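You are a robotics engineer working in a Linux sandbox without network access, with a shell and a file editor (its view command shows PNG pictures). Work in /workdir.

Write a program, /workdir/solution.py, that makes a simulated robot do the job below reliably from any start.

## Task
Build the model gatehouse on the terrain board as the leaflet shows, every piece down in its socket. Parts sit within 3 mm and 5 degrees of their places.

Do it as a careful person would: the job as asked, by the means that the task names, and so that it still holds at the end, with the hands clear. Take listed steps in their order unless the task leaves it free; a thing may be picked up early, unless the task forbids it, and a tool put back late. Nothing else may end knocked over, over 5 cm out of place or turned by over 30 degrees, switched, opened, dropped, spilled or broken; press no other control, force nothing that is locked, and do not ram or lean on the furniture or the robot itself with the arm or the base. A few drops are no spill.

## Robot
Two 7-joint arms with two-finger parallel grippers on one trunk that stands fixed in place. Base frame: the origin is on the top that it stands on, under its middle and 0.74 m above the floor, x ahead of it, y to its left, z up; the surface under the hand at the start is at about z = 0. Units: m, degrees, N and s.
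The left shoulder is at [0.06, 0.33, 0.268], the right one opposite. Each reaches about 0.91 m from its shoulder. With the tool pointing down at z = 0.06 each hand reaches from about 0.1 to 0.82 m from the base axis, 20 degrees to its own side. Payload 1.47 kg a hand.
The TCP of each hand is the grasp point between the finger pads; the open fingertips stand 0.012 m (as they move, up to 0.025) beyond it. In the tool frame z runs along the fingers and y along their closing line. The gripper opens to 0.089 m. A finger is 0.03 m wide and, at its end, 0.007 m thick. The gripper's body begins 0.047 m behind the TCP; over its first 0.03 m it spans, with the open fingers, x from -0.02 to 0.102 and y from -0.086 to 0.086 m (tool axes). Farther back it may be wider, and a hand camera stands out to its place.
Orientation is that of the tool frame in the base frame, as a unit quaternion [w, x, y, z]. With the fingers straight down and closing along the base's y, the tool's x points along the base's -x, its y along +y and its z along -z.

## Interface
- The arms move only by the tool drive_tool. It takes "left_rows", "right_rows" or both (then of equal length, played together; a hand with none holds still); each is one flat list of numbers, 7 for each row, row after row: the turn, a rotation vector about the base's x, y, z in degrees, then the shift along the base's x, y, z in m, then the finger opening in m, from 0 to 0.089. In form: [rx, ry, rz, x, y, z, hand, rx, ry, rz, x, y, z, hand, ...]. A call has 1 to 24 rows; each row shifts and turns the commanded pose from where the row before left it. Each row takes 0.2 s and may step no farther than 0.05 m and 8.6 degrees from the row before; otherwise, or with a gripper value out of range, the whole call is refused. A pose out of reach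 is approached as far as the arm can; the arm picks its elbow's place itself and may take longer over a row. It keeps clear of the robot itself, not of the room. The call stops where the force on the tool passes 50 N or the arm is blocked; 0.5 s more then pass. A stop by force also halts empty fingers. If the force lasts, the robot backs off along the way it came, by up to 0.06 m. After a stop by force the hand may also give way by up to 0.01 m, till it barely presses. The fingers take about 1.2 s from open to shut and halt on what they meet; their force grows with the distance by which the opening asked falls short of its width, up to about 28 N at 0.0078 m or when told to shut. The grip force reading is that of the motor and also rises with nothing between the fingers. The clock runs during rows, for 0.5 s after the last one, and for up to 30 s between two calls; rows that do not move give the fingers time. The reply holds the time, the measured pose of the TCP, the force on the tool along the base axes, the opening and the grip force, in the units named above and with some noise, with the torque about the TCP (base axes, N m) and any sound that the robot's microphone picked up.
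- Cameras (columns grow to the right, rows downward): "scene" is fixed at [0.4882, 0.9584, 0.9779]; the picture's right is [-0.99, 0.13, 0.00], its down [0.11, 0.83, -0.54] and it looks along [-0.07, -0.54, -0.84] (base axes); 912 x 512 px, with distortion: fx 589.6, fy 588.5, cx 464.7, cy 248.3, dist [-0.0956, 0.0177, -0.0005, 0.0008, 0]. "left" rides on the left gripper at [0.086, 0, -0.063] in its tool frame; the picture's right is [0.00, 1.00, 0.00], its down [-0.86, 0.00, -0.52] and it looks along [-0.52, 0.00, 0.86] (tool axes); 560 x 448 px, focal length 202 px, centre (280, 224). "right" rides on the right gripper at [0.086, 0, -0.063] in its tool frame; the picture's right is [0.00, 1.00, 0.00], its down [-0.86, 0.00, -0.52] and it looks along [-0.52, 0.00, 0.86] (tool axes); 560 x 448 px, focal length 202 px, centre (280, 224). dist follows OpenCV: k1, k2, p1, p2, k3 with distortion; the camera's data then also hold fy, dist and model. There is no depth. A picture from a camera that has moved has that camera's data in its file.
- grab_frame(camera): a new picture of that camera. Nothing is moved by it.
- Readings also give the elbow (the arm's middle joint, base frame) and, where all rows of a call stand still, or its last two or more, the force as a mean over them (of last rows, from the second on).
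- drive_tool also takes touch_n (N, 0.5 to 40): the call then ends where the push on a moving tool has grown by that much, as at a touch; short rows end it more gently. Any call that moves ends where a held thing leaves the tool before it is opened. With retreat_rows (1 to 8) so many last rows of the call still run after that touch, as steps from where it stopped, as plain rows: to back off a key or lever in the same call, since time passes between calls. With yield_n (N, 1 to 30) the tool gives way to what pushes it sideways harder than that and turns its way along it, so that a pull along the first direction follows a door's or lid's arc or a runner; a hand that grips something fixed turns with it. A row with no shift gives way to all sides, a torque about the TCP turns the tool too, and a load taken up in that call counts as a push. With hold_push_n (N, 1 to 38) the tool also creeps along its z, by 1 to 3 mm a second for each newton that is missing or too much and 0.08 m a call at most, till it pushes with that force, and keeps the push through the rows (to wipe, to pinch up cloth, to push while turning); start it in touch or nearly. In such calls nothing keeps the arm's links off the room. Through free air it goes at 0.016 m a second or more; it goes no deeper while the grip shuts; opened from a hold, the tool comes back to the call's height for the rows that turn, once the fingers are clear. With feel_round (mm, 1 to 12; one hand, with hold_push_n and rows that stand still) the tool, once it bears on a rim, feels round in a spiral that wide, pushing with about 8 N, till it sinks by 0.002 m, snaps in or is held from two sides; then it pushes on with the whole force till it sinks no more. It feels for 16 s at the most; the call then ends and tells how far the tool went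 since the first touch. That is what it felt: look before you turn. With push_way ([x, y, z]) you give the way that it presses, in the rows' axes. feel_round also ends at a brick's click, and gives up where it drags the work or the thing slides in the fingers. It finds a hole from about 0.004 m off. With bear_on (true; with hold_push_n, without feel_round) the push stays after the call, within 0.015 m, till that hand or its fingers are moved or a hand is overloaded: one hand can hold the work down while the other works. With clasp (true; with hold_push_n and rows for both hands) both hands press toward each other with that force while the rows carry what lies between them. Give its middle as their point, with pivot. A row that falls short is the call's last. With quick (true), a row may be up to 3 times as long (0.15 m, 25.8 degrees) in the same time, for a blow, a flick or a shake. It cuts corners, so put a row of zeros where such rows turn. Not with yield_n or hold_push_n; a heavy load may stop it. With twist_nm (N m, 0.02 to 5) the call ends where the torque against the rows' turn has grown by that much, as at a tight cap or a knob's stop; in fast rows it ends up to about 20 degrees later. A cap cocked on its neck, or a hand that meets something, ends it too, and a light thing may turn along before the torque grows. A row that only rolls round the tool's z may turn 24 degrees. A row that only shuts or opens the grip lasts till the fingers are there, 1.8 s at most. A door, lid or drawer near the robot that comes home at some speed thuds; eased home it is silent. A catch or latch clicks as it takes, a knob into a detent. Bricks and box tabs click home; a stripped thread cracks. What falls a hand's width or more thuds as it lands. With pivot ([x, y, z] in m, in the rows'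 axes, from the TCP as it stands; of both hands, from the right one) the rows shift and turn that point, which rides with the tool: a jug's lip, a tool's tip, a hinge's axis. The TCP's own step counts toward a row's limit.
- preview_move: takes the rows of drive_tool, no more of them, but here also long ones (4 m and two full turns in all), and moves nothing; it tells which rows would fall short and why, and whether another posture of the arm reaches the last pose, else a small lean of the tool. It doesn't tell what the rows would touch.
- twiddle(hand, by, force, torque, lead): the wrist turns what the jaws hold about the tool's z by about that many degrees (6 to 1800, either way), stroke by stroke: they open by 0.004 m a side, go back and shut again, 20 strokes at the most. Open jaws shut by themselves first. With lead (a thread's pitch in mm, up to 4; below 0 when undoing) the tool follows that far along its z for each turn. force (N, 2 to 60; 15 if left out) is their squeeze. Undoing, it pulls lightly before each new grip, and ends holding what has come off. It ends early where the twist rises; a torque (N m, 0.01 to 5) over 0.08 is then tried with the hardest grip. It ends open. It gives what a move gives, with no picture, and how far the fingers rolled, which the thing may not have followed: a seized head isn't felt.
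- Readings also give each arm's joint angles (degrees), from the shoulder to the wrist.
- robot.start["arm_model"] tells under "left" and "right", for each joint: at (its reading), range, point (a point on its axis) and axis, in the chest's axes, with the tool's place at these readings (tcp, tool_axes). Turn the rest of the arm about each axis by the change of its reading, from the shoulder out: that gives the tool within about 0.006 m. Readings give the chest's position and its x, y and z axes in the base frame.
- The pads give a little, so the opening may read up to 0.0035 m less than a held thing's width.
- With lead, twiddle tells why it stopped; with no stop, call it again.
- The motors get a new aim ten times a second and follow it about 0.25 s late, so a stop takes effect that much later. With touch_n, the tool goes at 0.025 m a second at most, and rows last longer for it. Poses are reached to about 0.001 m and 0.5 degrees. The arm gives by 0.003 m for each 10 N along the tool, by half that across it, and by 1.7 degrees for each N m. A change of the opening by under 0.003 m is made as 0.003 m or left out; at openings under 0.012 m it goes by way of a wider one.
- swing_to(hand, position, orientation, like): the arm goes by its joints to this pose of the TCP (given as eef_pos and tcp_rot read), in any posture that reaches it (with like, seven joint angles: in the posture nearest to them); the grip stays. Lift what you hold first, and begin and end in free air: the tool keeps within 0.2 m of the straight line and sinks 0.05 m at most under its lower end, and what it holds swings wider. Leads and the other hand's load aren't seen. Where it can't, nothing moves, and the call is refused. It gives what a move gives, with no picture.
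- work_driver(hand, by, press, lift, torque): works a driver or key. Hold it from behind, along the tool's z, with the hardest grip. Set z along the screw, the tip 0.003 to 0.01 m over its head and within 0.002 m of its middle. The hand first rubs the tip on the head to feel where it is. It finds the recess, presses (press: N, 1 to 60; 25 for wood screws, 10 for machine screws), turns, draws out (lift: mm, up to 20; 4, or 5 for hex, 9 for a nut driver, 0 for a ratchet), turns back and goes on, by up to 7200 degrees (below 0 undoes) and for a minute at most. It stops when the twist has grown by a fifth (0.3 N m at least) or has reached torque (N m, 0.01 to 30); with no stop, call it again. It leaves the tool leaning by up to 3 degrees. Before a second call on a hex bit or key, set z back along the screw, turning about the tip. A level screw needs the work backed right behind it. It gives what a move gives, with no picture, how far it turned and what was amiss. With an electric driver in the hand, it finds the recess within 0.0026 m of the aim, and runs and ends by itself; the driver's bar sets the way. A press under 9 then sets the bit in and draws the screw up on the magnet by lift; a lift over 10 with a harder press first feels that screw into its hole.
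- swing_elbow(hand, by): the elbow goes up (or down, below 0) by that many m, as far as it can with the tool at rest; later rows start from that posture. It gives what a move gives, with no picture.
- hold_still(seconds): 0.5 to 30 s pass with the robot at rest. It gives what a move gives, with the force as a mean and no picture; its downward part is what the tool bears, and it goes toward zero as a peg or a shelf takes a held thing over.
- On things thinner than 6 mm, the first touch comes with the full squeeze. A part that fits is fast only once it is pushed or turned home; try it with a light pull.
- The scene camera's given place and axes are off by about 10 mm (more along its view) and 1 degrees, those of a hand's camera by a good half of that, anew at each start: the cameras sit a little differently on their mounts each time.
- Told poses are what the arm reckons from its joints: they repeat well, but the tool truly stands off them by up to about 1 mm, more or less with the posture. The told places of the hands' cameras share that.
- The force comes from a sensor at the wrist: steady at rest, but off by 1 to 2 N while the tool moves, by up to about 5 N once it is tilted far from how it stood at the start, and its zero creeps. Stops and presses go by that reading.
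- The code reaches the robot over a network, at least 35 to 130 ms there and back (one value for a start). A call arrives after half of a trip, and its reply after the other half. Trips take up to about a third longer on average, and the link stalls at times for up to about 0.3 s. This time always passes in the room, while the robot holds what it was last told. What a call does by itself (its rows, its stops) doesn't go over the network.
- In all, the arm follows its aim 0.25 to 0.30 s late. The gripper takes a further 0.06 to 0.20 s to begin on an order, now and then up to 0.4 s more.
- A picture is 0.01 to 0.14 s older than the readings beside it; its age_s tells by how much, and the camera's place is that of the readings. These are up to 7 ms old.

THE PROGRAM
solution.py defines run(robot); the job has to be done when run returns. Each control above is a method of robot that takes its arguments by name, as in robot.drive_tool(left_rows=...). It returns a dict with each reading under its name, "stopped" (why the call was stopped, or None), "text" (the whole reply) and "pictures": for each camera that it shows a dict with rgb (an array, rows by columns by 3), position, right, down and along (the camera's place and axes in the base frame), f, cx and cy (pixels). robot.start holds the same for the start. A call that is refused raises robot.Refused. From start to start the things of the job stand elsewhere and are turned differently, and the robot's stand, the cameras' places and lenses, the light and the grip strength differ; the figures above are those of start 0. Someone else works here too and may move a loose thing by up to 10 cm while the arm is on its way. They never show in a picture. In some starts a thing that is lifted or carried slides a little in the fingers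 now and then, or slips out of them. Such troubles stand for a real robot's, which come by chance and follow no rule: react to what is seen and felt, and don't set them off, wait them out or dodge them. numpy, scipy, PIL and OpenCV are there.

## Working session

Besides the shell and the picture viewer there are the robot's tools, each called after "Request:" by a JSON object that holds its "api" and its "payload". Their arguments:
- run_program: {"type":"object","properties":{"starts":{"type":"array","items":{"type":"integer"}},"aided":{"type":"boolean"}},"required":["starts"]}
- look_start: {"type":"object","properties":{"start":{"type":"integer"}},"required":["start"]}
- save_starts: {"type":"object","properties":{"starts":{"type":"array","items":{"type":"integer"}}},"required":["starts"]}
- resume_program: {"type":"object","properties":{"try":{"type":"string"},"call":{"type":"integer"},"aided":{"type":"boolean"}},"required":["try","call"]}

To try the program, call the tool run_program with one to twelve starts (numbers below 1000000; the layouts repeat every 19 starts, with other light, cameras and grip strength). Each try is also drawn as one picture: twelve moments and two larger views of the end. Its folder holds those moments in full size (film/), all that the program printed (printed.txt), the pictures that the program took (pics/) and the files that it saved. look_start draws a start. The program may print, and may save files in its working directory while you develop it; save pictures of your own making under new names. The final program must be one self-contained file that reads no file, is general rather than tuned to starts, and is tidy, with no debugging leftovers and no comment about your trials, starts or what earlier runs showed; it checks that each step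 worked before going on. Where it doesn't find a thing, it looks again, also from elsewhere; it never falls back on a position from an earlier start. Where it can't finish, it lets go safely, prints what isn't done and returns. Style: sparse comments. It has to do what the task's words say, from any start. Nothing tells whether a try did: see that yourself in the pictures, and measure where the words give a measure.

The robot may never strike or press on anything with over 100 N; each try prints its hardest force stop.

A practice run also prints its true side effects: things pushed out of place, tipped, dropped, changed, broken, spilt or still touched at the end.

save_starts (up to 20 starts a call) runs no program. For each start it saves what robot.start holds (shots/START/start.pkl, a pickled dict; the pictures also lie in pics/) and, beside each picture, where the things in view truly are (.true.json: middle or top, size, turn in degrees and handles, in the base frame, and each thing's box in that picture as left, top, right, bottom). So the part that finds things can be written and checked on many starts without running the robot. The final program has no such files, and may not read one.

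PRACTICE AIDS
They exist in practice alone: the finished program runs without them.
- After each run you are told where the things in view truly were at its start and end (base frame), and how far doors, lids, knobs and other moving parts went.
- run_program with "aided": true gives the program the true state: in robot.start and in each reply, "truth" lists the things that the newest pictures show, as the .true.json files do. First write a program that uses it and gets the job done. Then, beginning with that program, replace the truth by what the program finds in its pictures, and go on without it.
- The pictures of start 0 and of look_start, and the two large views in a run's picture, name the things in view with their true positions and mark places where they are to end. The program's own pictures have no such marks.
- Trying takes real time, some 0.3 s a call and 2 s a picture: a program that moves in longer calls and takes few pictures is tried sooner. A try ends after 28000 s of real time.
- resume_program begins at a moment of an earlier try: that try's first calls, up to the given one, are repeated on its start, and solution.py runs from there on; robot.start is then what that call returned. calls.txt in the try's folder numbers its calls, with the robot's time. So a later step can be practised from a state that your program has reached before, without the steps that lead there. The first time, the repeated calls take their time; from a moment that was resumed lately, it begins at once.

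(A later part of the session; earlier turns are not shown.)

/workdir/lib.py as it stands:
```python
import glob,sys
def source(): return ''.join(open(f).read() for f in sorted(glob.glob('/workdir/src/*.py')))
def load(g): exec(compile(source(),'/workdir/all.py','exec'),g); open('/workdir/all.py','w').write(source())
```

```bash
cd /workdir && cat exp_b5.py exp_head.py tail_dbg.py; python3 - <<'E'
import pickle
L=pickle.load(open('runs/021_start5/prev.pkl','rb'))
for h,s,p,y,T,t in L:
    print(h,s,p,y,[round(x,3) for x in T[:3,3]], t[:420].replace('\n',' | '))
E
```

```text
def run(robot):
    b = resume_builder(robot, '019_start5', 121); t, a = b.table, b.arms
    seat = b.seat(13); print(seat[:3, 3]); out = []
    def ask(h, T):
        S = a.tool(h); row = [*np.degrees(turn_between(S, T)), *(T - S)[:3, 3], float(a.opening(h))]
        try: return robot.preview_move(**{h + '_rows': [float(x) for x in row]})['text']
        except robot.Refused as e: return 'REF ' + str(e)
    for h in HANDS:
        for side in (1, -1):
            for pitch in (-15, 0, 15, 30):
                for y in (-24, -16, -8, 0):
                    T = seat @ pose((0, y * MM, .0095)) @ pose(R=rot(0, pitch * DEG) @ rot(2, -side * np.pi / 2) @ TOOL_DOWN) @ pose((0, 0, -.0243))
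                    txt = ask(h, T); out.append((h, side, pitch, y, T, txt))
    pickle.dump(out, open('prev.pkl', 'wb')); print(out[5][-1])

def resume_builder(robot, rundir, shot):
    import sys; sys.path.insert(0, '/workdir')
    L = pickle.load(open(f'/workdir/runs/{rundir}/log.pkl', 'rb')); s = L['shots'][shot]
    shapes = {x.name: x for x in [st.shape for st in STEPS] + [BLOCK]}
    class Fake: start = dict(robot.start, pictures={x['name']: dict(x['picture'], rgb=cv2.imdecode(x['picture']['rgb'], 1) if x['picture']['rgb'].ndim < 3 else x['picture']['rgb']) for x in L['shots'][:2]})
    b = Builder(Fake); t, a, w = b.table, b.arms, s['world']; a.robot = robot; t.views.clear()
    for h in HANDS:
        a.cameras[h].fix = L['fix'][h]; a.cameras[h].slack = MM
        a.held[h] = s['held'][h] and Thing(shapes[s['held'][h][0]], s['held'][h][1].copy())
        a.asked[h] = 0.0 if a.held[h] else float(a.opening(h))
        if a.held[h]: a.grasped = float(a.opening(h))
    t.board = Thing(BOARD, w['board']); t.loose = [Thing(shapes[n], T) for n, T in w['loose']]; t.placed = {k: Thing(STEPS[k].shape, T) for k, T in w['placed'].items()}
    t.leaflet = Thing(LEAFLET, L['leaflet']); t.rests = L['rests']; t.unseen_height = LOOSE_HEIGHT; t.active = s['name']
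    global find_top
    old = find_top; find_top = lambda *a: (L['top'], L['half']); t.find_walls(.005); find_top = old
    return b

# ---- development harness
import pickle, time, traceback
LOG = {'shots': [], 'notes': []}
LINES = []
def note(*a):
    LINES.append(' '.join(str(x) for x in a))
def mm(v): return np.round(np.asarray(v) * 1000, 1).tolist()
def dg(v): return np.round(np.degrees(v), 1).tolist()
_view, _call, _drive = Arms.view, Arms.call, Arms.drive
BUILDER = [None]
def snapshot():
    b = BUILDER[0]
    if not b: return None
    t = b.table
    return dict(board=t.board and t.board.T, leaflet=t.leaflet and t.leaflet.T, loose=[(x.shape.name, x.T) for x in t.loose], placed={k: x.T for k, x in t.placed.items()})
def _logged_view(self, name, picture=None):
    truth = self.state.get('truth')
    if picture is None:
        reply = self.robot.grab_frame(camera=name); picture = reply['pictures'][name]; truth = reply.get('truth')
    view = _view(self, name, picture)
    view.number = len(LOG['shots'])
    note('  picture', view.number, name)
    LOG['shots'].append(dict(name=name, picture=dict(picture, rgb=cv2.imencode('.png', picture['rgb'], [cv2.IMWRITE_PNG_COMPRESSION, 1])[1]), truth=truth, fix=self.cameras[name].fix.copy(), world=snapshot(),
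                             held={h: t and (t.shape.name, t.T) for h, t in self.held.items()},
                             state={k: v for k, v in self.state.items() if k not in ('pictures', 'arm_model', 'truth')}))
    return view
Arms.view = _logged_view
CALLS = [0]
def _logged_call(self, control, **a):
    CALLS[0] += 1
    try:
        return _call(self, control, **a)
    except Trouble as e:
        note('  !call', control, e, *([a['hand'], 'from', np.degrees(self.joints(a['hand'])).round().tolist(), 'to', (np.array(a['like']) * JOINT_SIGN[a['hand']]).round().tolist(), 'other', np.degrees(self.joints(OTHER[a['hand']])).round().tolist()] if control == 'swing_to' else [])); raise
    finally:
        if control == 'swing_to' and self.state['stopped']: note('  swing stopped', self.state['stopped'])
Arms.call = _logged_call
def _logged_drive(self, hand, *a, **k):
    before = self.tool(hand); goal = a[-1]
    stopped = _drive(self, hand, *a, **k)
    T = self.tool(hand)
    note('  drive', mm(goal[:3, 3] - before[:3, 3]), 'miss', mm(T[:3, 3] - goal[:3, 3]), dg(turn_between(goal, T)), 'F', self.force(hand).round(1).tolist(), 'w', mm(self.opening(hand)), 'TOUCH' if 'as much as was asked' in stopped else stopped[:70])
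    return stopped
Arms.drive = _logged_drive
def spy(cls, name, tell):
    old = getattr(cls, name)
    def new(self, *a, **k):
        try:
            out = old(self, *a, **k)
        except Exception as e:
            note('!', name, type(e).__name__, e); raise
        try:
            text = tell(self, out, *a)
        except Exception as e:
            text = f'{name} spy {e!r}'
        if text: note(text)
        return out
    setattr(cls, name, new)
def _plan(b, out, n, pieces):
    m = out[0]; g = m.source.grasps.tools[m.take]
    return f'STEP {n} {STEPS[n].shape.name} t={b.arms.state["time_s"]:.0f} {m.hand} cost {m.cost:.1f} at {m.source.piece.middle.round(2).tolist()} grasp {mm(g[:3,3])} z {g[:3,2].round(2).tolist()} final {out[1]}'
spy(Builder, 'plan', _plan)
_see_held = Builder.see_held
def _logged_held(b, view):
    hand = b.move.hand
    before = b.arms.held[hand].T.copy(); fit = _see_held(b, view); LOG['shots'][view.number]['held_fit'] = fit.T; D = inverse(view.tool) @ fit.T @ inverse(before)
    tr = [t for t in LOG['shots'][view.number]['truth'] or [] if length(np.array(t['centre']) - fit.middle) < .03]
    note('  held', 'kept' if np.allclose(before, b.arms.held[hand].T) else 'SLID', mm(D[:3, 3]), dg(turn_between(np.eye(4), D)), 'ev', np.round(evidence(fit, [view]), 2).tolist(),
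         *(['true-fit', mm((np.array(tr[0]['centre']) - fit.middle) @ view.tool[:3, :3]), 'zspan', mm(np.ptp(tr[0]['foot_top_z']) - fit.shape.size[2])] if tr else []))
    return fit
Builder.see_held = _logged_held
_sees = Table.sees
def _logged_sees(t, thing, view, *a):
    before = thing.T.copy(); ok = _sees(t, thing, view, *a)
    worth = merit(thing, [view], t.things([thing]))
    if not ok or worth < .5 or not a or a[0] > .3: note('  sees', thing.shape.name, ok, mm(thing.T[:3, 3] - before[:3, 3]), dg(turn_between(before, thing.T)[2]), round(worth, 2))
    return ok
Table.sees = _logged_sees
_see_model = Table.see_model
def _logged_model(t, view, point, others=()):
    before = t.board.T.copy(); rest = _see_model(t, view, point, others); D = t.board.T @ inverse(before)
    note('  model moved', mm(apply(D, point) - point), dg(turn_between(np.eye(4), D)[2]), 'rest', mm(apply(rest, point) - point), dg(turn_between(np.eye(4), rest)), 'ev', round(evidence(Thing(BOARD, rest @ t.board.T), [view], t.things([t.board]) + list(others))[0], 2))
    return rest
Table.see_model = _logged_model
spy(Builder, 'seated', lambda b, out, n, views: f'  seated {n} {out} views {len(views)} merit {merit(b.table.placed[n], views, b.table.things([b.table.placed[n]])):.2f}')
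spy(Arms, 'feel_round', lambda a, out, hand: f'  FEEL {a.force(hand).round(1).tolist()} {a.state["stopped"]}')
spy(Builder, 'take_rim_height', lambda b, out, lower: f'  RIM lower {mm(lower)}')
for name in ('take', 'place', 'set_down', 'put_aside', 'inspect'):
    spy(Builder, name, lambda b, out, *a, name=name: f'  done {name}' if name not in ('take', 'place') else None)
spy(Table, 'take_stock', lambda t, out: f'stock {len(t.loose)} unknown {[(s.frames[0,0,:2,3].round(2).tolist(), (s.halves[0,:2]*2).round(2).tolist()) for s in t.unknown]}')
spy(Table, 'seek', lambda t, out, *a: f'  FOUND {out.shape.name} {out.middle.round(3).tolist()} up {out.T[2,:3].round(2).tolist()}')
spy(Table, 'study', lambda t, out, guess, views: f'  study {guess.shape.name} {guess.middle.round(3).tolist()} -> {out[0]:.2f} {out[1] and out[1].middle.round(3).tolist()} cpu {time.process_time():.0f}')
spy(Table, 'look', lambda t, out, *a: None if out else f'  no look at {a[0].round(2).tolist()}')
def finish(b, t0):
    t = b.table
    LOG.update(board=t.board and t.board.T, leaflet=t.leaflet and t.leaflet.T, fix={k: c.fix for k, c in b.arms.cameras.items()}, top=t.top, half=t.half_sides, rests=t.rests, world=snapshot())
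    print('rim hits', sum('RIM' in l for l in LINES), 'feels', sum('FEEL' in l for l in LINES), 'slides', sum('SLID' in l for l in LINES), 'placed', len(t.placed), 'views', len(LOG['shots']), 'calls', CALLS[0], 'time', b.arms.state['time_s'], 'real', round(time.time() - t0), 'cpu', round(time.process_time()), 'MB', __import__('resource').getrusage(0).ru_maxrss // 1000)
    pickle.dump(LOG, open('log.pkl', 'wb')); open('notes.txt', 'w').write('\n'.join(LINES) + '\n')
_init = Builder.__init__
def _kept_init(b, robot):
    _init(b, robot); BUILDER[0] = b
Builder.__init__ = _kept_init
_run = run
def run(robot):
    t0 = time.time()
    try:
        _run(robot)
    except Exception:
        print(traceback.format_exc()[-600:])
    finish(BUILDER[0], t0)
left 1 -15 -24 [np.float64(0.185), np.float64(0.299), np.float64(0.051)] every row is in reach
left 1 -15 -16 [np.float64(0.193), np.float64(0.299), np.float64(0.051)] every row is in reach
left 1 -15 -8 [np.float64(0.201), np.float64(0.299), np.float64(0.051)] every row is in reach
left 1 -15 0 [np.float64(0.209), np.float64(0.299), np.float64(0.051)] every row is in reach
left 1 0 -24 [np.float64(0.179), np.float64(0.299), np.float64(0.051)] left hand would fall short: row 1 (row 1: joint 2, 4 at its end (1 is at the shoulder); short by 0.031 m and 13.0 degrees; no clear posture reaches the last pose from here; it does with the tool turned by [15.0, 0.0, 0.0] degrees about the base axes)
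left 1 0 -16 [np.float64(0.187), np.float64(0.299), np.float64(0.051)] left hand would fall short: row 1 (row 1: joint 2, 4 at its end (1 is at the shoulder); short by 0.027 m and 11.0 degrees; another posture of the arm reaches the last pose)
left 1 0 -8 [np.float64(0.195), np.float64(0.299), np.float64(0.051)] left hand would fall short: row 1 (row 1: joint 2, 4 at its end (1 is at the shoulder); short by 0.022 m and 9.0 degrees; another posture of the arm reaches the last pose)
left 1 0 0 [np.float64(0.203), np.float64(0.299), np.float64(0.051)] left hand would fall short: row 1 (row 1: joint 2, 4 at its end (1 is at the shoulder); short by 0.017 m and 7.0 degrees; another posture of the arm reaches the last pose)
left 1 15 -24 [np.float64(0.173), np.float64(0.299), np.float64(0.051)] left hand would fall short: row 1 (row 1: joint 2, 4 at its end (1 is at the shoulder); short by 0.066 m and 27.0 degrees; no clear posture reaches the last pose from here; it does with the tool turned by [29.0, 0.0, 8.0] degrees about the base axes)
left 1 15 -16 [np.float64(0.181), np.float64(0.299), np.float64(0.051)] left hand would fall short: row 1 (row 1: joint 2, 4 at its end (1 is at the shoulder); short by 0.063 m and 27.0 degrees; no clear posture reaches the last pose from here; it does with the tool turned by [29.0, 0.0, 8.0] degrees about the base axes)
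left 1 15 -8 [np.float64(0.189), np.float64(0.299), np.float64(0.051)] left hand would fall short: row 1 (row 1: joint 2, 4 at its end (1 is at the shoulder); short by 0.06 m and 25.0 degrees; no clear posture reaches the last pose from here; it does with the tool turned by [0.0, 15.0, 0.0] degrees about the base axes)
left 1 15 0 [np.float64(0.197), np.float64(0.299), np.float64(0.051)] left hand would fall short: row 1 (row 1: joint 2, 4 at its end (1 is at the shoulder); short by 0.057 m and 24.0 degrees; no clear posture reaches the last pose from here; it does with the tool turned by [0.0, 15.0, 0.0] degrees about the base axes)
left 1 30 -24 [np.float64(0.167), np.float64(0.299), np.float64(0.048)] left hand would fall short: row 1 (row 1: joint 2, 4 at its end (1 is at the shoulder); short by 0.091 m and 39.0 degrees; no clear posture reaches the last pose from here)
left 1 30 -16 [np.float64(0.175), np.float64(0.299), np.float64(0.048)] left hand would fall short: row 1 (row 1: joint 2, 4 at its end (1 is at the shoulder); short by 0.088 m and 39.0 degrees; no clear posture reaches the last pose from here; it does with the tool turned by [18.0, 21.0, 11.0] degrees about the base axes)
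left 1 30 -8 [np.float64(0.183), np.float64(0.299), np.float64(0.048)] left hand would fall short: row 1 (row 1: joint 2, 4 at its end (1 is at the shoulder); short by 0.086 m and 38.0 degrees; no clear posture reaches the last pose from here; it does with the tool turned by [18.0, 21.0, 11.0] degrees about the base axes)
left 1 30 0 [np.float64(0.191), np.float64(0.299), np.float64(0.048)] left hand would fall short: row 1 (row 1: joint 2, 4 at its end (1 is at the shoulder); short by 0.084 m and 37.0 degrees; no clear posture reaches the last pose from here; it does with the tool turned by [0.0, 30.0, 0.0] degrees about the base axes)
left -1 -15 -24 [np.float64(0.185), np.float64(0.299), np.float64(0.051)] left hand would fall short: row 1 (row 1: the arm would meet the robot's body; short by 0.022 m and 9.0 degrees; no clear posture reaches the last pose from here; it does with the tool turned by [0.0, 15.0, 0.0] degrees about the base axes)
left -1 -15 -16 [np.float64(0.193), np.float64(0.299), np.float64(0.051)] left hand would fall short: row 1 (row 1: the arm would meet the robot's body; short by 0.017 m and 8.0 degrees; no clear posture reaches the last pose from here; it does with the tool turned by [0.0, 15.0, 0.0] degrees about the base axes)
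left -1 -15 -8 [np.float64(0.201), np.float64(0.299), np.float64(0.051)] left hand would fall short: row 1 (row 1: the arm would meet the robot's body; short by 0.013 m and 5.0 degrees; no clear posture reaches the last pose from here; it does with the tool turned by [-10.0, 11.0, 3.0] degrees about the base axes)
left -1 -15 0 [np.float64(0.209), np.float64(0.299), np.float64(0.051)] left hand would fall short: row 1 (row 1: the arm would meet the robot's body; short by 0.005 m and 2.0 degrees; no clear posture reaches the last pose from here; it does with the tool turned by [-10.0, 11.0, 3.0] degrees about the base axes)
left -1 0 -24 [np.float64(0.179), np.float64(0.299), np.float64(0.051)] left hand would fall short: row 1 (row 1: joint 2, 4 at its end (1 is at the shoulder); short by 0.051 m and 20.0 degrees; no clear posture reaches the last pose from here; it does with the tool turned by [21.0, 21.0, 0.0] degrees about the base axes)
left -1 0 -16 [np.float64(0.187), np.float64(0.299), np.float64(0.051)] left hand would fall short: row 1 (row 1: joint 2, 4 at its end (1 is at the shoulder); short by 0.047 m and 19.0 degrees; no clear posture reaches the last pose from here; it does with the tool turned by [0.0, 30.0, 0.0] degrees about the base axes)
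left -1 0 -8 [np.float64(0.195), np.float64(0.299), np.float64(0.051)] left hand would fall short: row 1 (row 1: joint 2, 4 at its end (1 is at the shoulder); short by 0.043 m and 18.0 degrees; no clear posture reaches the last pose from here; it does with the tool turned by [0.0, 30.0, 0.0] degrees about the base axes)
left -1 0 0 [np.float64(0.203), np.float64(0.299), np.float64(0.051)] left hand would fall short: row 1 (row 1: joint 2, 4 at its end (1 is at the shoulder); short by 0.036 m and 15.0 degrees; no clear posture reaches the last pose from here; it does with the tool turned by [0.0, 30.0, 0.0] degrees about the base axes)
left -1 15 -24 [np.float64(0.173), np.float64(0.299), np.float64(0.051)] left hand would fall short: row 1 (row 1: joint 2, 4 at its end (1 is at the shoulder); short by 0.072 m and 28.0 degrees; no clear posture reaches the last pose from here)
left -1 15 -16 [np.float64(0.181), np.float64(0.299), np.float64(0.051)] left hand would fall short: row 1 (row 1: joint 2, 4 at its end (1 is at the shoulder); short by 0.071 m and 27.0 degrees; no clear posture reaches the last pose from here)
left -1 15 -8 [np.float64(0.189), np.float64(0.299), np.float64(0.051)] left hand would fall short: row 1 (row 1: joint 2, 4 at its end (1 is at the shoulder); short by 0.069 m and 27.0 degrees; no clear posture reaches the last pose from here)
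left -1 15 0 [np.float64(0.197), np.float64(0.299), np.float64(0.051)] left hand would fall short: row 1 (row 1: joint 2, 4 at its end (1 is at the shoulder); short by 0.067 m and 27.0 degrees; no clear posture reaches the last pose from here; it does with the tool turned by [21.0, 21.0, 6.0] degrees about the base axes)
left -1 30 -24 [np.float64(0.167), np.float64(0.299), np.float64(0.048)] left hand would fall short: row 1 (row 1: joint 2, 4 at its end (1 is at the shoulder); short by 0.078 m and 30.0 degrees; no clear posture reaches the last pose from here)
left -1 30 -16 [np.float64(0.175), np.float64(0.299), np.float64(0.048)] left hand would fall short: row 1 (row 1: joint 2, 4 at its end (1 is at the shoulder); short by 0.078 m and 30.0 degrees; no clear posture reaches the last pose from here)
left -1 30 -8 [np.float64(0.183), np.float64(0.299), np.float64(0.048)] left hand would fall short: row 1 (row 1: joint 2, 4 at its end (1 is at the shoulder); short by 0.077 m and 30.0 degrees; no clear posture reaches the last pose from here)
left -1 30 0 [np.float64(0.191), np.float64(0.299), np.float64(0.048)] left hand would fall short: row 1 (row 1: joint 2, 4 at its end (1 is at the shoulder); short by 0.077 m and 30.0 degrees; no clear posture reaches the last pose from here)
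right 1 -15 -24 [np.float64(0.185), np.float64(0.299), np.float64(0.051)] right hand would fall short: row 1 (row 1: the arm would meet the other arm; short by 0.423 m and 8.0 degrees; no clear posture reaches the last pose from here)
right 1 -15 -16 [np.float64(0.193), np.float64(0.299), np.float64(0.051)] right hand would fall short: row 1 (row 1: the arm would meet the other arm; short by 0.416 m and 8.0 degrees; no clear posture reaches the last pose from here; it does with the tool turned by [0.0, -15.0, 0.0] degrees about the base axes)
right 1 -15 -8 [np.float64(0.201), np.float64(0.299), np.float64(0.051)] right hand would fall short: row 1 (row 1: the arm would meet the other arm; short by 0.409 m and 8.0 degrees; no clear posture reaches the last pose from here; it does with the tool turned by [0.0, -15.0, 0.0] degrees about the base axes)
right 1 -15 0 [np.float64(0.209), np.float64(0.299), np.float64(0.051)] right hand would fall short: row 1 (row 1: the arm would meet the other arm; short by 0.403 m and 8.0 degrees; no clear posture reaches the last pose from here)
right 1 0 -24 [np.float64(0.179), np.float64(0.299), np.float64(0.051)] right hand would fall short: row 1 (row 1: the arm would meet the other arm; short by 0.444 m and 0.0 degrees; no clear posture reaches the last pose from here; it does with the tool turned by [0.0, 15.0, 0.0] degrees about the base axes)
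right 1 0 -16 [np.float64(0.187), np.float64(0.299), np.float64(0.051)] right hand would fall short: row 1 (row 1: the arm would meet the other arm; short by 0.441 m and 0.0 degrees; another posture of the arm reaches the last pose)
right 1 0 -8 [np.float64(0.195), np.float64(0.299), np.float64(0.051)] right hand would fall short: row 1 (row 1: the arm would meet the other arm; short by 0.437 m and 0.0 degrees; another posture of the arm reaches the last pose)
right 1 0 0 [np.float64(0.203), np.float64(0.299), np.float64(0.051)] right hand would fall short: row 1 (row 1: the arm would meet the other arm; short by 0.433 m and 0.0 degrees; another posture of the arm reaches the last pose)
right 1 15 -24 [np.float64(0.173), np.float64(0.299), np.float64(0.051)] right hand would fall short: row 1 (row 1: the arm would meet the other arm; short by 0.451 m and 9.0 degrees; no clear posture reaches the last pose from here; it does with the tool turned by [29.0, 0.0, 8.0] degrees about the base axes)
right 1 15 -16 [np.float64(0.181), np.float64(0.299), np.float64(0.051)] right hand would fall short: row 1 (row 1: the arm would meet the other arm; short by 0.45 m and 9.0 degrees; no clear posture reaches the last pose from here; it does with the tool turned by [29.0, 0.0, 8.0] degrees about the base axes)
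right 1 15 -8 [np.float64(0.189), np.float64(0.299), np.float64(0.051)] right hand would fall short: row 1 (row 1: the arm would meet the other arm; short by 0.447 m and 9.0 degrees; no clear posture reaches the last pose from here; it does with the tool turned by [0.0, 15.0, 0.0] degrees about the base axes)
right 1 15 0 [np.float64(0.197), np.float64(0.299), np.float64(0.051)] right hand would fall short: row 1 (row 1: the arm would meet the other arm; short by 0.445 m and 9.0 degrees; no clear posture reaches the last pose from here; it does with the tool turned by [0.0, 15.0, 0.0] degrees about the base axes)
right 1 30 -24 [np.float64(0.167), np.float64(0.299), np.float64(0.048)] right hand would fall short: row 1 (row 1: the arm would meet the other arm; short by 0.451 m and 18.0 degrees; no clear posture reaches the last pose from here)
right 1 30 -16 [np.float64(0.175), np.float64(0.299), np.float64(0.048)] right hand would fall short: row 1 (row 1: the arm would meet the other arm; short by 0.451 m and 18.0 degrees; no clear posture reaches the last pose from here; it does with the tool turned by [18.0, 21.0, 11.0] degrees about the base axes)
right 1 30 -8 [np.float64(0.183), np.float64(0.299), np.float64(0.048)] right hand would fall short: row 1 (row 1: the arm would meet the other arm; short by 0.45 m and 18.0 degrees; no clear posture reaches the last pose from here)
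right 1 30 0 [np.float64(0.191), np.float64(0.299), np.float64(0.048)] right hand would fall short: row 1 (row 1: the arm would meet the other arm; short by 0.451 m and 18.0 degrees; no clear posture reaches the last pose from here; it does with the tool turned by [0.0, 30.0, 0.0] degrees about the base axes)
right -1 -15 -24 [np.float64(0.185), np.float64(0.299), np.float64(0.051)] right hand would fall short: row 1 (row 1: the arm would meet the other arm; short by 0.44 m and 104.0 degrees; no clear posture reaches the last pose from here)
right -1 -15 -16 [np.float64(0.193), np.float64(0.299), np.float64(0.051)] right hand would fall short: row 1 (row 1: the arm would meet the other arm; short by 0.436 m and 103.0 degrees; no clear posture reaches the last pose from here)
right -1 -15 -8 [np.float64(0.201), np.float64(0.299), np.float64(0.051)] right hand would fall short: row 1 (row 1: the arm would meet the other arm; short by 0.432 m and 103.0 degrees; no clear posture reaches the last pose from here)
right -1 -15 0 [np.float64(0.209), np.float64(0.299), np.float64(0.051)] right hand would fall short: row 1 (row 1: the arm would meet the other arm; short by 0.426 m and 101.0 degrees; no clear posture reaches the last pose from here)
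right -1 0 -24 [np.float64(0.179), np.float64(0.299), np.float64(0.051)] right hand would fall short: row 1 (row 1: the arm would meet the other arm; short by 0.428 m and 101.0 degrees; no clear posture reaches the last pose from here)
right -1 0 -16 [np.float64(0.187), np.float64(0.299), np.float64(0.051)] right hand would fall short: row 1 (row 1: the arm would meet the other arm; short by 0.426 m and 101.0 degrees; no clear posture reaches the last pose from here)
right -1 0 -8 [np.float64(0.195), np.float64(0.299), np.float64(0.051)] right hand would fall short: row 1 (row 1: the arm would meet the other arm; short by 0.423 m and 100.0 degrees; no clear posture reaches the last pose from here)
right -1 0 0 [np.float64(0.203), np.float64(0.299), np.float64(0.051)] right hand would fall short: row 1 (row 1: the arm would meet the other arm; short by 0.421 m and 100.0 degrees; no clear posture reaches the last pose from here)
right -1 15 -24 [np.float64(0.173), np.float64(0.299), np.float64(0.051)] right hand would fall short: row 1 (row 1: the arm would meet the other arm; short by 0.407 m and 96.0 degrees; no clear posture reaches the last pose from here)
right -1 15 -16 [np.float64(0.181), np.float64(0.299), np.float64(0.051)] right hand would fall short: row 1 (row 1: the arm would meet the other arm; short by 0.406 m and 96.0 degrees; no clear posture reaches the last pose from here)
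right -1 15 -8 [np.float64(0.189), np.float64(0.299), np.float64(0.051)] right hand would fall short: row 1 (row 1: the arm would meet the other arm; short by 0.405 m and 96.0 degrees; no clear posture reaches the last pose from here)
right -1 15 0 [np.float64(0.197), np.float64(0.299), np.float64(0.051)] right hand would fall short: row 1 (row 1: the arm would meet the other arm; short by 0.404 m and 96.0 degrees; no clear posture reaches the last pose from here)
right -1 30 -24 [np.float64(0.167), np.float64(0.299), np.float64(0.048)] right hand would fall short: row 1 (row 1: the arm would meet the other arm; short by 0.372 m and 88.0 degrees; no clear posture reaches the last pose from here)
right -1 30 -16 [np.float64(0.175), np.float64(0.299), np.float64(0.048)] right hand would fall short: row 1 (row 1: the arm would meet the other arm; short by 0.372 m and 88.0 degrees; no clear posture reaches the last pose from here)
right -1 30 -8 [np.float64(0.183), np.float64(0.299), np.float64(0.048)] right hand would fall short: row 1 (row 1: the arm would meet the other arm; short by 0.373 m and 88.0 degrees; no clear posture reaches the last pose from here)
right -1 30 0 [np.float64(0.191), np.float64(0.299), np.float64(0.048)] right hand would fall short: row 1 (row 1: the arm would meet the other arm; short by 0.372 m and 88.0 degrees; no clear posture reaches the last pose from here)
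```

```bash
cd /workdir && cat t34.py t36.py dev.py build.py n.sh; ls runs | tail -20
```

```text
from dev import *
import sys
L=pickle.load(open('runs/017_start5/log.pkl','rb'));b=builder_at(L,int(sys.argv[1]));t=b.table;a=b.arms
pickle.dump(dict(L,shots=[dict(s,picture=dict(s['picture'],rgb=s['picture']['rgb'] if i in (0,1) else np.zeros((2,2,3)))) for i,s in enumerate(L['shots'])]),open('l5.pkl','wb'))
seat=Thing(BRIDGE,b.seat(13));P=[x for x in t.loose if x.shape is BRIDGE];print(seat.T[:3,3])
S=Station(t,seat,P,RELEASE);K=np.flatnonzero(np.isfinite(S.costs));print(len(K))
for k in K:
  for h in HANDS:
    r=S.reach(h,k)
    if r:
        g=inverse(seat.T)@S.tools[k];q=postures(h,S.tools[k]);F=link_frames(h,r.laden[None]);tool=gripper(np.array(.048)).at(F[-1]);links=link_solids(h,F)
        print(h,k,(g[:3,3]*1000).round(1),g[:3,0].round(2),g[:3,2].round(2),round(S.costs[k],2),round(S.grasps.costs[k],2),round(r.cost,2),'gap',gripper(S.openings[k]).at(S.tools[k]).gap(S.room).round(4),np.degrees(r.laden).round(),F[-1][0,:3,3].round(3),
          [round(x.gap(y)[0]*1000) for x in (tool,links[4],links[5]) for y in (STANDS[h],links[0],links[1])])
from dev import *
L=pickle.load(open('l5.pkl','rb'));b=builder_at(L,124);t=b.table;a=b.arms;h='left'
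seat=Thing(BRIDGE,b.seat(13));S=Station(t,seat,[],RELEASE);G=S.grasps
for k in (6833,6842,6851):
    a.held[h]=Thing(BRIDGE,inverse(G.tools[k]));r=S.reach(h,k)
    for i in range(3):
        t0=time.time()
        try: q=a.route(h,r.laden,t.world(h));print(k,len(q),round(time.time()-t0,1),np.degrees(q).round().astype(int).tolist() if i==0 else '')
        except Trouble as e: print(k,e,round(time.time()-t0,1))
import lib;lib.load(globals())
import pickle,time,json
from tr import truth
NAMES={'grey tower storey':GREY,'beige tower storey':BEIGE,'battlement':BATTLEMENT,'yellow banner':BANNER,'red roof':ROOF,'gate arch':ARCH,'portcullis':PORTCULLIS,'curtain wall':WALL,'wooden bridge':BRIDGE,'treasure chest':CHEST,'slotted block':BLOCK,'terrain board':BOARD,'gatehouse leaflet':LEAFLET}
def thing_of(t):
    s=NAMES.get(t['name'])
    if s is None: return None
    T=pose(t['centre'][:2]+[t['foot_top_z'][0]],rot(2,t['yaw']*DEG))
    return Thing(s,T@LEAFLET_LEAN if s is LEAFLET else T)
def robot_solid(d,cam,pad=0.0):
    out=[MAST]
    for h in HANDS:
        F=link_frames(h,np.radians(d[h+'_joint angles'])*JOINT_SIGN[h]);w=np.array(d[h+'_grip_width'])
        g=(PALM+fingers(w) if h==cam else gripper(w)).at(F[-1]);g.pads=g.pads+pad
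        out+=[STANDS[h],g]+link_solids(h,F)
    return Solid.join(out)
def start_views(i):
    d=pickle.load(open(f'shots/{i}/start.pkl','rb'))
    return [View(d['pictures'][c],Camera(),robot_solid(d,c,.005)) for c in ('scene','left','right')]
def draw(view,things,K=1,others=(),crop=None,size=300):
    im=np.clip(view.rgb,0,255)[...,::-1].copy();im[~view.free]=im[~view.free]*.5+[60,0,60];im=(255*(im/255.)**.8).astype(np.uint8)
    o=np.zeros(2);sz=(int(im.shape[1]*K),int(im.shape[0]*K))
    if crop is not None:
        uv=view.project(apply(crop.T,crop.shape.corners));m=(uv.min(0)+uv.max(0))/2;r=(uv.max(0)-uv.min(0)).max()/2*1.25+6;K=size/2/r;o=size/2-K*m;sz=(size,size)
    im=cv2.warpAffine(im,np.array([[K,0,o[0]],[0,K,o[1]]],float),sz,flags=cv2.INTER_CUBIC)
    for t in things:
        p,_=visible_edges(view,t,[x for x in (*things,*others) if x is not t])
        for u in view.project(p)*K+o: cv2.circle(im,tuple(u.round().astype(int).tolist()),1 if K>2.5 else 0,(0,255,0) if t.shape is not BOARD else (0,0,255),-1)
    return im
def sheet(ims,cols,name='v/a.png'):
    h=max(i.shape[0] for i in ims);w=max(i.shape[1] for i in ims)
    ims=[np.pad(i,((0,h-i.shape[0]),(0,w-i.shape[1]),(0,0))) for i in ims]
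    while len(ims)%cols: ims.append(ims[0]*0)
    cv2.imwrite(name,np.vstack([np.hstack(ims[k:k+cols]) for k in range(0,len(ims),cols)]))
_pload=pickle.load
def _load(f):
    L=_pload(f)
    if isinstance(L,dict) and 'shots' in L:
        for s in L['shots']:
            if s['picture']['rgb'].ndim<3: s['picture']['rgb']=cv2.imdecode(s['picture']['rgb'],1)
    return L
pickle.load=_load
class FakeRobot:
    class Refused(Exception): pass
    def __init__(s,start): s.start=start
def load_log(d,fix=True):
    L=pickle.load(open(d+'/log.pkl','rb'));arms=Arms(FakeRobot(L['shots'][0]['state']))
    if fix and 'fix' in L:
        for k,f in [(k,L['fix'][k]) for k in HANDS]: arms.cameras[k].fix=f;arms.cameras[k].slack=MM
    V=[]
    for s in L['shots']:
        arms.state=s['state'];v=arms.view(s['name'],s['picture']);v.name=s['name'];v.shot=s;V.append(v)
    return L,arms,V
def log_truth(L,shots=None):
    out=[]
    for s in shots or L['shots']:
        for t in s['truth'] or []:
            if not any(o['name']==t['name'] and np.allclose(o['centre'],t['centre'],atol=.002) for o in out): out.append(t)
    return out
def table_from(d):
    L,arms,V=load_log(d);arms.robot.start=dict(L['shots'][0]['state'],pictures={s['name']:s['picture'] for s in L['shots'][:2]})
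    t=Table(arms);t.views=V;t.board=Thing(BOARD,L['board']);t.leaflet=Thing(LEAFLET,L['leaflet']);t.rests=L['rests'];t.unseen_height=LOOSE_HEIGHT;t.find_walls(.005)
    return L,arms,t
def truth_table(i):
    d=pickle.load(open(f'shots/{i}/start.pkl','rb'));arms=Arms(FakeRobot(d));t=Table(arms)
    import glob;logs=sorted(glob.glob(f'runs/00[78]_start{i}/log.pkl'))
    T=[x for x in map(thing_of,log_truth(pickle.load(open(logs[-1],'rb'))) if logs else truth(i)) if x]
    t.board=[x for x in T if x.shape is BOARD][0];lf=[x for x in T if x.shape is LEAFLET]
    t.leaflet=lf[0] if lf else Thing(LEAFLET,t.board.T@pose((0,.36,0))@LEAFLET_LEAN)
    t.loose=[x for x in T if x.shape not in (BOARD,LEAFLET)]
    global find_top
    old=find_top;find_top=lambda *a:(t.board.T@pose((0,.06,0)),np.array([.75,.45]));t.find_walls(.005);find_top=old
    t.unseen_height=LOOSE_HEIGHT;t.choose_rests()
    for h in HANDS: d[h+'_joint angles']=np.degrees(t.rests[h])*JOINT_SIGN[h]
    return t
SHAPES={s.name:s for s in NAMES.values()}
def world_of(shot):
    w=shot['world'];return Thing(BOARD,w['board']),[Thing(SHAPES[n],T) for n,T in w['loose']],{k:Thing(STEPS[k].shape,T) for k,T in w['placed'].items()}
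def tool_of(shot):
    a=Arms(FakeRobot(shot['state']));return a.tool(shot['name'])
def held_of(shot):
    h=shot['held'][shot['name']];return h and Thing(SHAPES[h[0]],tool_of(shot)@h[1])
def one_view(L,k):
    s=L['shots'][k];arms=Arms(FakeRobot(s['state']));arms.cameras[s['name']].fix=s['fix'];arms.cameras[s['name']].slack=MM
    v=arms.view(s['name'],s['picture']);v.shot=s;return v
def builder_at(L,k):
    s=L['shots'][k];arms=Arms(FakeRobot(dict(L['shots'][0]['state'],pictures={x['name']:x['picture'] for x in L['shots'][:2]})))
    b=Builder(arms.robot);t=b.table;a=b.arms;a.state=s['state']
    for h in HANDS: a.cameras[h].fix=L['fix'][h];a.cameras[h].slack=MM
    t.board,t.loose,t.placed=world_of(s);t.leaflet=Thing(LEAFLET,L['leaflet']);t.rests=L['rests'];t.unseen_height=LOOSE_HEIGHT;t.active=s['name']
    global find_top
    old=find_top;find_top=lambda *a:(L['top'],L['half']);t.find_walls(.005);find_top=old
    for h in HANDS: a.held[h]=s['held'][h] and Thing(SHAPES[s['held'][h][0]],s['held'][h][1].copy())
    return b
import sys,lib
s=lib.source()
for f in sys.argv[1:]: s+=open(f).read()
open('/workdir/solution.py','w').write(s.rstrip()+'\n')
compile(s,'x','exec');print(len(s.splitlines()),'lines')
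#!/bin/bash
# short notes: n.sh run from to
sed -n "/^STEP $2 /,/^STEP $3 /p" runs/$1/notes.txt | grep -v -e "model moved" -e "drive.*[0-9] $" | sed -e 's/ F \[.*\] w/ w/' -e 's/curtain //' | awk '/picture/{p=$2;next}{print (p?"#" p:"") $0;p=""}' | cut -c1-${4:-150}
015_start5
015_start7
015_start8
015_start9
016_start8
017_start0
017_start1
017_start3
017_start5
017_start7
017_start9
018_start3
019_start13
019_start14
019_start15
019_start4
019_start5
019_start6
020_start5
021_start5
```

```bash
cd /workdir && cat src/d_vision.py
```

```text
# ---------------------------------------------------------------- seeing

TABLE_RGB = np.array([180.0, 150.0, 104.0])
DIRECTIONS = 8
KERNEL = np.ones((5, 5), np.uint8)
BALL = unit(np.array([p for p in itertools.product((-1.0, 0, 1), repeat=3) if any(p)]))


def tint(rgb):
    r, g, b = np.moveaxis(np.log(rgb + 6.0) - np.log(TABLE_RGB + 6), -1, 0)
    return np.stack([(r + g + b) / 3, r - g, g - b], -1)


def likeness_table():
    tints = tint(np.stack(np.meshgrid(*[np.arange(2, 256, 4)] * 3, indexing='ij'), -1).reshape(-1, 3))
    grain = 0.012 * np.exp(-tints[:, :1])
    miss = [(((tints - mean) / np.hypot(spread, grain)) ** 2).sum(1) for mean, spread in COLOURS.values()]
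    return (1 / (1 + (np.array(miss) / 7) ** 3)).astype(np.float32)


LIKENESS = likeness_table()


def camera_pose(picture):
    axes = np.transpose([picture[k] for k in ('right', 'down', 'along')])
    return pose(picture['position'], Rotation.from_matrix(axes).as_matrix())


class Camera:
    def __init__(self):
        self.fix, self.slack = np.eye(4), 0.007
        self.wood = TABLE_RGB


class View:
    """One picture of a hand's camera, free of colour cast, with the robot masked out."""

    def __init__(self, picture, camera, tool, own, robot):
        self.camera, self.told, self.tool = camera, camera_pose(picture), tool
        self.focal, self.centre = picture['f'], np.array([picture['cx'], picture['cy']]) - 0.5
        rgb = picture['rgb']
        self.depth = self.depth_of(robot, rgb.shape[:2])
        self.depth = np.where(np.isinf(self.depth_of(own.at(tool), rgb.shape[:2])), self.depth, self.finger_depth())
        self.depth[:3] = self.depth[-3:] = self.depth[:, :3] = self.depth[:, -3:] = 0
        self.free = np.isinf(self.depth)
        rgb = cv2.GaussianBlur(rgb.astype(np.float32), (0, 0), 0.6)
        pixels = rgb[self.free][::7]
        bright, red, yellow = tint(pixels).T
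        wood = (bright > -0.7) & (np.abs(red) < 0.15) & (np.abs(yellow - 0.05) < 0.2)
        if wood.sum() > 2000:
            camera.wood = np.median(pixels[wood], 0)
        self.rgb = rgb * (TABLE_RGB / camera.wood).astype(np.float32)
        self.codes = (np.clip(self.rgb, 0, 255).astype(np.int32) >> 2) @ np.array([4096, 64, 1], np.int32)

    @property
    def T(self):
        return self.told @ self.camera.fix

    def depth_of(self, robot, size):
        """How far each pixel sees before the robot may be in the way."""
        depth = np.full(size, np.inf, np.float32)
        hulls = [apply(F, np.sign(BALL) * half + BALL * pad * 1.1)
                 for F, half, pad in zip(inverse(self.T) @ robot.frames[0], robot.halves, robot.pads)]
        for points in sorted(hulls, key=lambda points: -points[:, 2].min()):
            if points[:, 2].max() > 0.01:
                uv = points[:, :2] / np.maximum(points[:, 2:], 0.01) * self.focal + self.centre
                cv2.fillConvexPoly(depth, cv2.convexHull(uv.round().astype(np.int32)), max(points[:, 2].min(), 0))
        return np.where(cv2.erode(np.isinf(depth).astype(np.uint8), KERNEL), np.inf, cv2.erode(depth, KERNEL))

    def finger_depth(self):
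        """For each row, how far it is to the side of the fingers that faces the camera."""
        x, _, z = (inverse(self.tool) @ self.T)[:3]
        slopes = (np.arange(len(self.depth))[:, None] - self.centre[1]) / self.focal
        depth = (x[3] - 0.016) / np.maximum(-x[2] - slopes * x[1], 0.1)
        return (depth * (z[3] + depth * (z[2] + slopes * z[1]) > -0.038)).astype(np.float32)

    def project(self, points):
        T = self.T
        seen = (points - T[:3, 3]) @ T[:3, :3]
        return np.where(seen[..., 2:] > 0.01, seen[..., :2] / np.maximum(seen[..., 2:], 0.01) * self.focal + self.centre, -9)

    def pixel(self, points):
        """Row and column of each point, and whether it lies in the picture and before the robot."""
        uv, T = np.clip(self.project(points) + 0.5, 0, np.subtract(self.free.shape[::-1], 1)).astype(np.int32), self.T
        pixel = uv[..., 1], uv[..., 0]
        return pixel, np.abs(points @ T[:3, 2] - T[:3, 3] @ T[:3, 2]) < self.depth[pixel]

    def shows(self, points, things=()):
        seen, eye = self.pixel(points)[1], self.T[:3, 3]
        rays = points - eye
        for thing in things:
            k = np.flatnonzero(seen & (length(np.cross(unit(rays), thing.middle - eye)) < thing.shape.radius))
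            if len(k):
                hit = thing.shape.cast(apply(inverse(thing.T), eye), rays[k] @ thing.T[:3, :3])[0]
                seen[k] = hit > 1 - 0.5 * MM / length(rays[k])
        return seen

    def like(self, colour):
        return LIKENESS[list(COLOURS).index(colour)][self.codes]

    def normals(self, points, tangents):
        along = unit(self.project(points + tangents * 1e-4) - self.project(points))
        return along[:, ::-1] * [-1, 1]

    @cached_property
    def edge_maps(self):
        """For each direction, how clear an edge across it runs near each pixel."""
        level = cv2.blur(self.rgb.mean(2), (5, 5)) + 25
        gx, gy = (cv2.Sobel(self.rgb, -1, *d) / (8 * level[..., None]) for d in ((1, 0), (0, 1)))
        a, b = (cv2.GaussianBlur(m.mean(2), (0, 0), 0.7) for m in (gx * gx - gy * gy, 2 * gx * gy))
        power = np.hypot(a, b) + 1e-9
        maps = []
        for angle in np.arange(DIRECTIONS) * 2 * np.pi / DIRECTIONS:
            aligned = np.maximum(a * np.cos(angle) + b * np.sin(angle), 0) / power
            clear = cv2.GaussianBlur((power / (power + 0.025 ** 2) * aligned ** 3).astype(np.float32), (0, 0), 0.8)
            maps.append((clear * 255).astype(np.uint8))
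        return np.array(maps)

    @cached_property
    def clutter(self):
        """How unlike the bare table each pixel is, by its colour or by the edges round it."""
        edges = cv2.GaussianBlur(np.where(self.free, self.edge_maps.max(0), 0).astype(np.float32), (0, 0), 3) / 255
        return np.maximum(1 - self.like('wood'), np.clip(4 * edges - 0.4, 0, 1))

    def nearest_edges(self, uv, normals, reach):
        """Offset along each normal to the clearest edge within reach pixels, and its contrast."""
        steps = np.arange(-reach - 1.5, reach + 1.6, 0.5)
        line = uv[:, None] + steps[:, None] * normals[:, None]
        profile = sum(cv2.remap(self.rgb, (line + side * normals[:, None, ::-1] * [-1, 1]).astype(np.float32), None,
                                cv2.INTER_CUBIC, borderMode=cv2.BORDER_REPLICATE) for side in (-1, 0, 1)) / 3
        slope = length(profile[:, 2:] - profile[:, :-2]) / (1.7 * (profile.mean((1, 2))[:, None] + 25))
        before, at, after, steps = slope[:, :-2], slope[:, 1:-1], slope[:, 2:], steps[2:-2]
        worth = np.sqrt(at) * ((at > before) & (at >= after)) * np.exp(-(steps / reach) ** 2)
        k = np.arange(len(uv)), worth.argmax(1)
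        fraction = (before[k] - after[k]) / np.minimum(2 * (before[k] - 2 * at[k] + after[k]), -1e-9)
        return steps[k[1]] + 0.5 * np.clip(fraction, -1, 1), np.where(worth[k] > 0, at[k], 0)


def visible_edges(view, thing, others=(), limit=None):
    points, tangents = (a[:limit] for a in thing.shape.edges)
    points, tangents = apply(thing.T, points), tangents @ thing.T[:3, :3].T
    seen = view.shows(points, [thing, *others])
    seen &= np.abs((unit(points - view.T[:3, 3]) * tangents).sum(1)) < 0.97
    return points[seen], tangents[seen]


def visible_faces(view, thing):
    eye = apply(inverse(thing.T), view.T[:3, 3])
    rays = thing.shape.inner - eye
    hit, k = thing.shape.cast(eye, rays)
    return apply(thing.T, eye + rays * np.minimum(hit, 1)[:, None]), thing.shape.colours[k]


def share_seen(view, thing, others):
    return view.shows(visible_faces(view, thing)[0], others).mean()


def best_views(views, point, things=(), count=4):
    """The nearest views that show the surroundings of a point."""
    probes = point + BALL * [0.025, 0.025, 0.005]
    views = sorted(views, key=lambda view: length(view.T[:3, 3] - point))
    return list(itertools.islice((view for view in views if view.shows(probes, things).mean() > 0.7), count))


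def search(shape, starts, offsets, views, others=()):
    """Tries each start pose at each offset; gives the best pose of each start, the likeliest first."""
    found = []
    for T in starts:
        thing, score = Thing(shape, T), np.zeros(len(offsets))
        for view in views:
            points, tangents = visible_edges(view, thing, others, 450 if shape.radius > 0.1 else 200)
            if len(points):
                normals = view.normals(points, tangents)
                way = np.round(np.arctan2(normals[:, 1], normals[:, 0]) / np.pi * DIRECTIONS).astype(int) % DIRECTIONS
                pixel, seen = view.pixel(points + offsets[:, None])
                score += np.where(seen, view.edge_maps[(way, *pixel)], 60).sum(1) / (255 * (len(points) + 3))
            points, colours = visible_faces(view, thing)
            pixel, seen = view.pixel(points + offsets[:, None])
            seen &= view.shows(points, others) if others else True
            score += 0.7 * np.where(seen, LIKENESS[colours, view.codes[pixel]], 0.3).mean(1)
        found.append((score.max() / len(views), pose(offsets[score.argmax()]) @ T))
    return sorted(found, key=lambda f: -f[0])


def spun(rest, point, span=2 * np.pi, step=10 * DEG):
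    return pose(point, rot(2, np.arange(0, span - 1e-6, step))) @ rest


def patch(span, step):
    steps = np.arange(-span, span + 1e-6, step)
    return grid(steps, steps).reshape(-1, 3)


def cube(span, step):
    return (patch(span, step)[:, None] + np.outer(np.arange(-span, span + 1e-6, step), UP)).reshape(-1, 3)


def align(things, views, others, pivot, spread, reaches=(5, 3, 2, 1.5)):
    """The motion that lays the things' edges on those in the views.

    spread is how far they may be off: degrees about and mm along the axes of the pivot."""
    spread = np.multiply(spread, [DEG] * 3 + [MM] * 3)
    edges = [[np.vstack(a) for a in zip(*(visible_edges(view, t, [o for o in (*things, *others) if o is not t])
                                          for t in things))] for view in views]
    total = np.zeros(6)
    for reach in reaches:
        motion, rows = pivot @ twist(total) @ inverse(pivot), [np.zeros((0, 8))]
        for view, (points, tangents) in zip(views, edges):
            if len(points):
                points = apply(motion, points)
                uv, normals = view.project(points), view.normals(points, tangents @ motion[:3, :3].T)
                offset, contrast = view.nearest_edges(uv, normals, reach)
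                pull = np.stack([((view.project(points + axis * 1e-5) - uv) * normals).sum(1) * 1e5
                                 for axis in pivot[:3, :3].T], 1)
                rows.append(np.column_stack([np.cross(apply(inverse(pivot), points), pull), pull, offset,
                                             contrast ** 2 / (contrast ** 2 + 0.03 ** 2)]))
        rows = np.vstack(rows)
        J, offset, trust, step = rows[:, :6] * spread, rows[:, 6], rows[:, 7], np.zeros(6)
        for tolerance in reach * np.array([1, 0.6, 0.4, 0.3, 0.3]):
            weight = trust / (1 + ((offset - J @ step) / tolerance) ** 2) ** 2 / tolerance ** 2 / 8
            step = np.linalg.solve((J.T * weight) @ J + np.eye(6), (J.T * weight) @ offset - total / (spread + 1e-12))
        total += step * spread
    return pivot @ twist(total) @ inverse(pivot)


def settle(thing, views, others, spread=(0, 0, 10, 8, 8, 0), reaches=(5, 3, 2, 1.5)):
    """The thing where the views show it, by default shifted and turned on its level."""
    return Thing(thing.shape, align([thing], views, others, pose(thing.middle), spread, reaches) @ thing.T)


def evidence(thing, views, others=()):
    """How well the views bear a thing out, from 0 to 1, by its edges and its colours."""
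    edge, colour = [np.zeros(12)], [np.zeros(2)]
    for view in views:
        points, tangents = visible_edges(view, thing, others)
        if len(points):
            offset, contrast = view.nearest_edges(view.project(points), view.normals(points, tangents), 2)
            pixel = view.focal / length(thing.middle - view.T[:3, 3]) * MM
            edge.append(contrast ** 2 / (contrast ** 2 + 0.02 ** 2) / (1 + (offset / np.hypot(0.7, 0.6 * pixel)) ** 4))
        points, colours = visible_faces(view, thing)
        colour.append(LIKENESS[colours, view.codes[view.pixel(points)[0]]][view.shows(points, others)])
    return np.hstack(edge).mean(), np.hstack(colour).mean()


def peaks(heat, spacing, floor, count):
    """Cells that top their surroundings, the highest first."""
    tops = np.argwhere((heat == ndimage.maximum_filter(heat, spacing)) & (heat > floor))
    return [tuple(cell) for cell in tops[np.argsort(-heat[tuple(tops.T)])][:count]]


def on_plane(views, cells, measure, things=(), reach=1.3):
    """Mean of a measure of each view over the cells, nearer views counting more, and the weight behind it."""
    total, weight = np.zeros(cells.shape[:-1]), np.zeros(cells.shape[:-1])
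    for view in views:
        distance = length(cells - view.T[:3, 3])
        near = distance < reach
        pixel = view.pixel(cells[near])[0]
        share = view.shows(cells[near], things) * view.free[pixel] * (view.focal / distance[near] / 600) ** 2
        total[near] += share * measure(view)[pixel]
        weight[near] += share
    return total / (weight + 1e-9), weight
```

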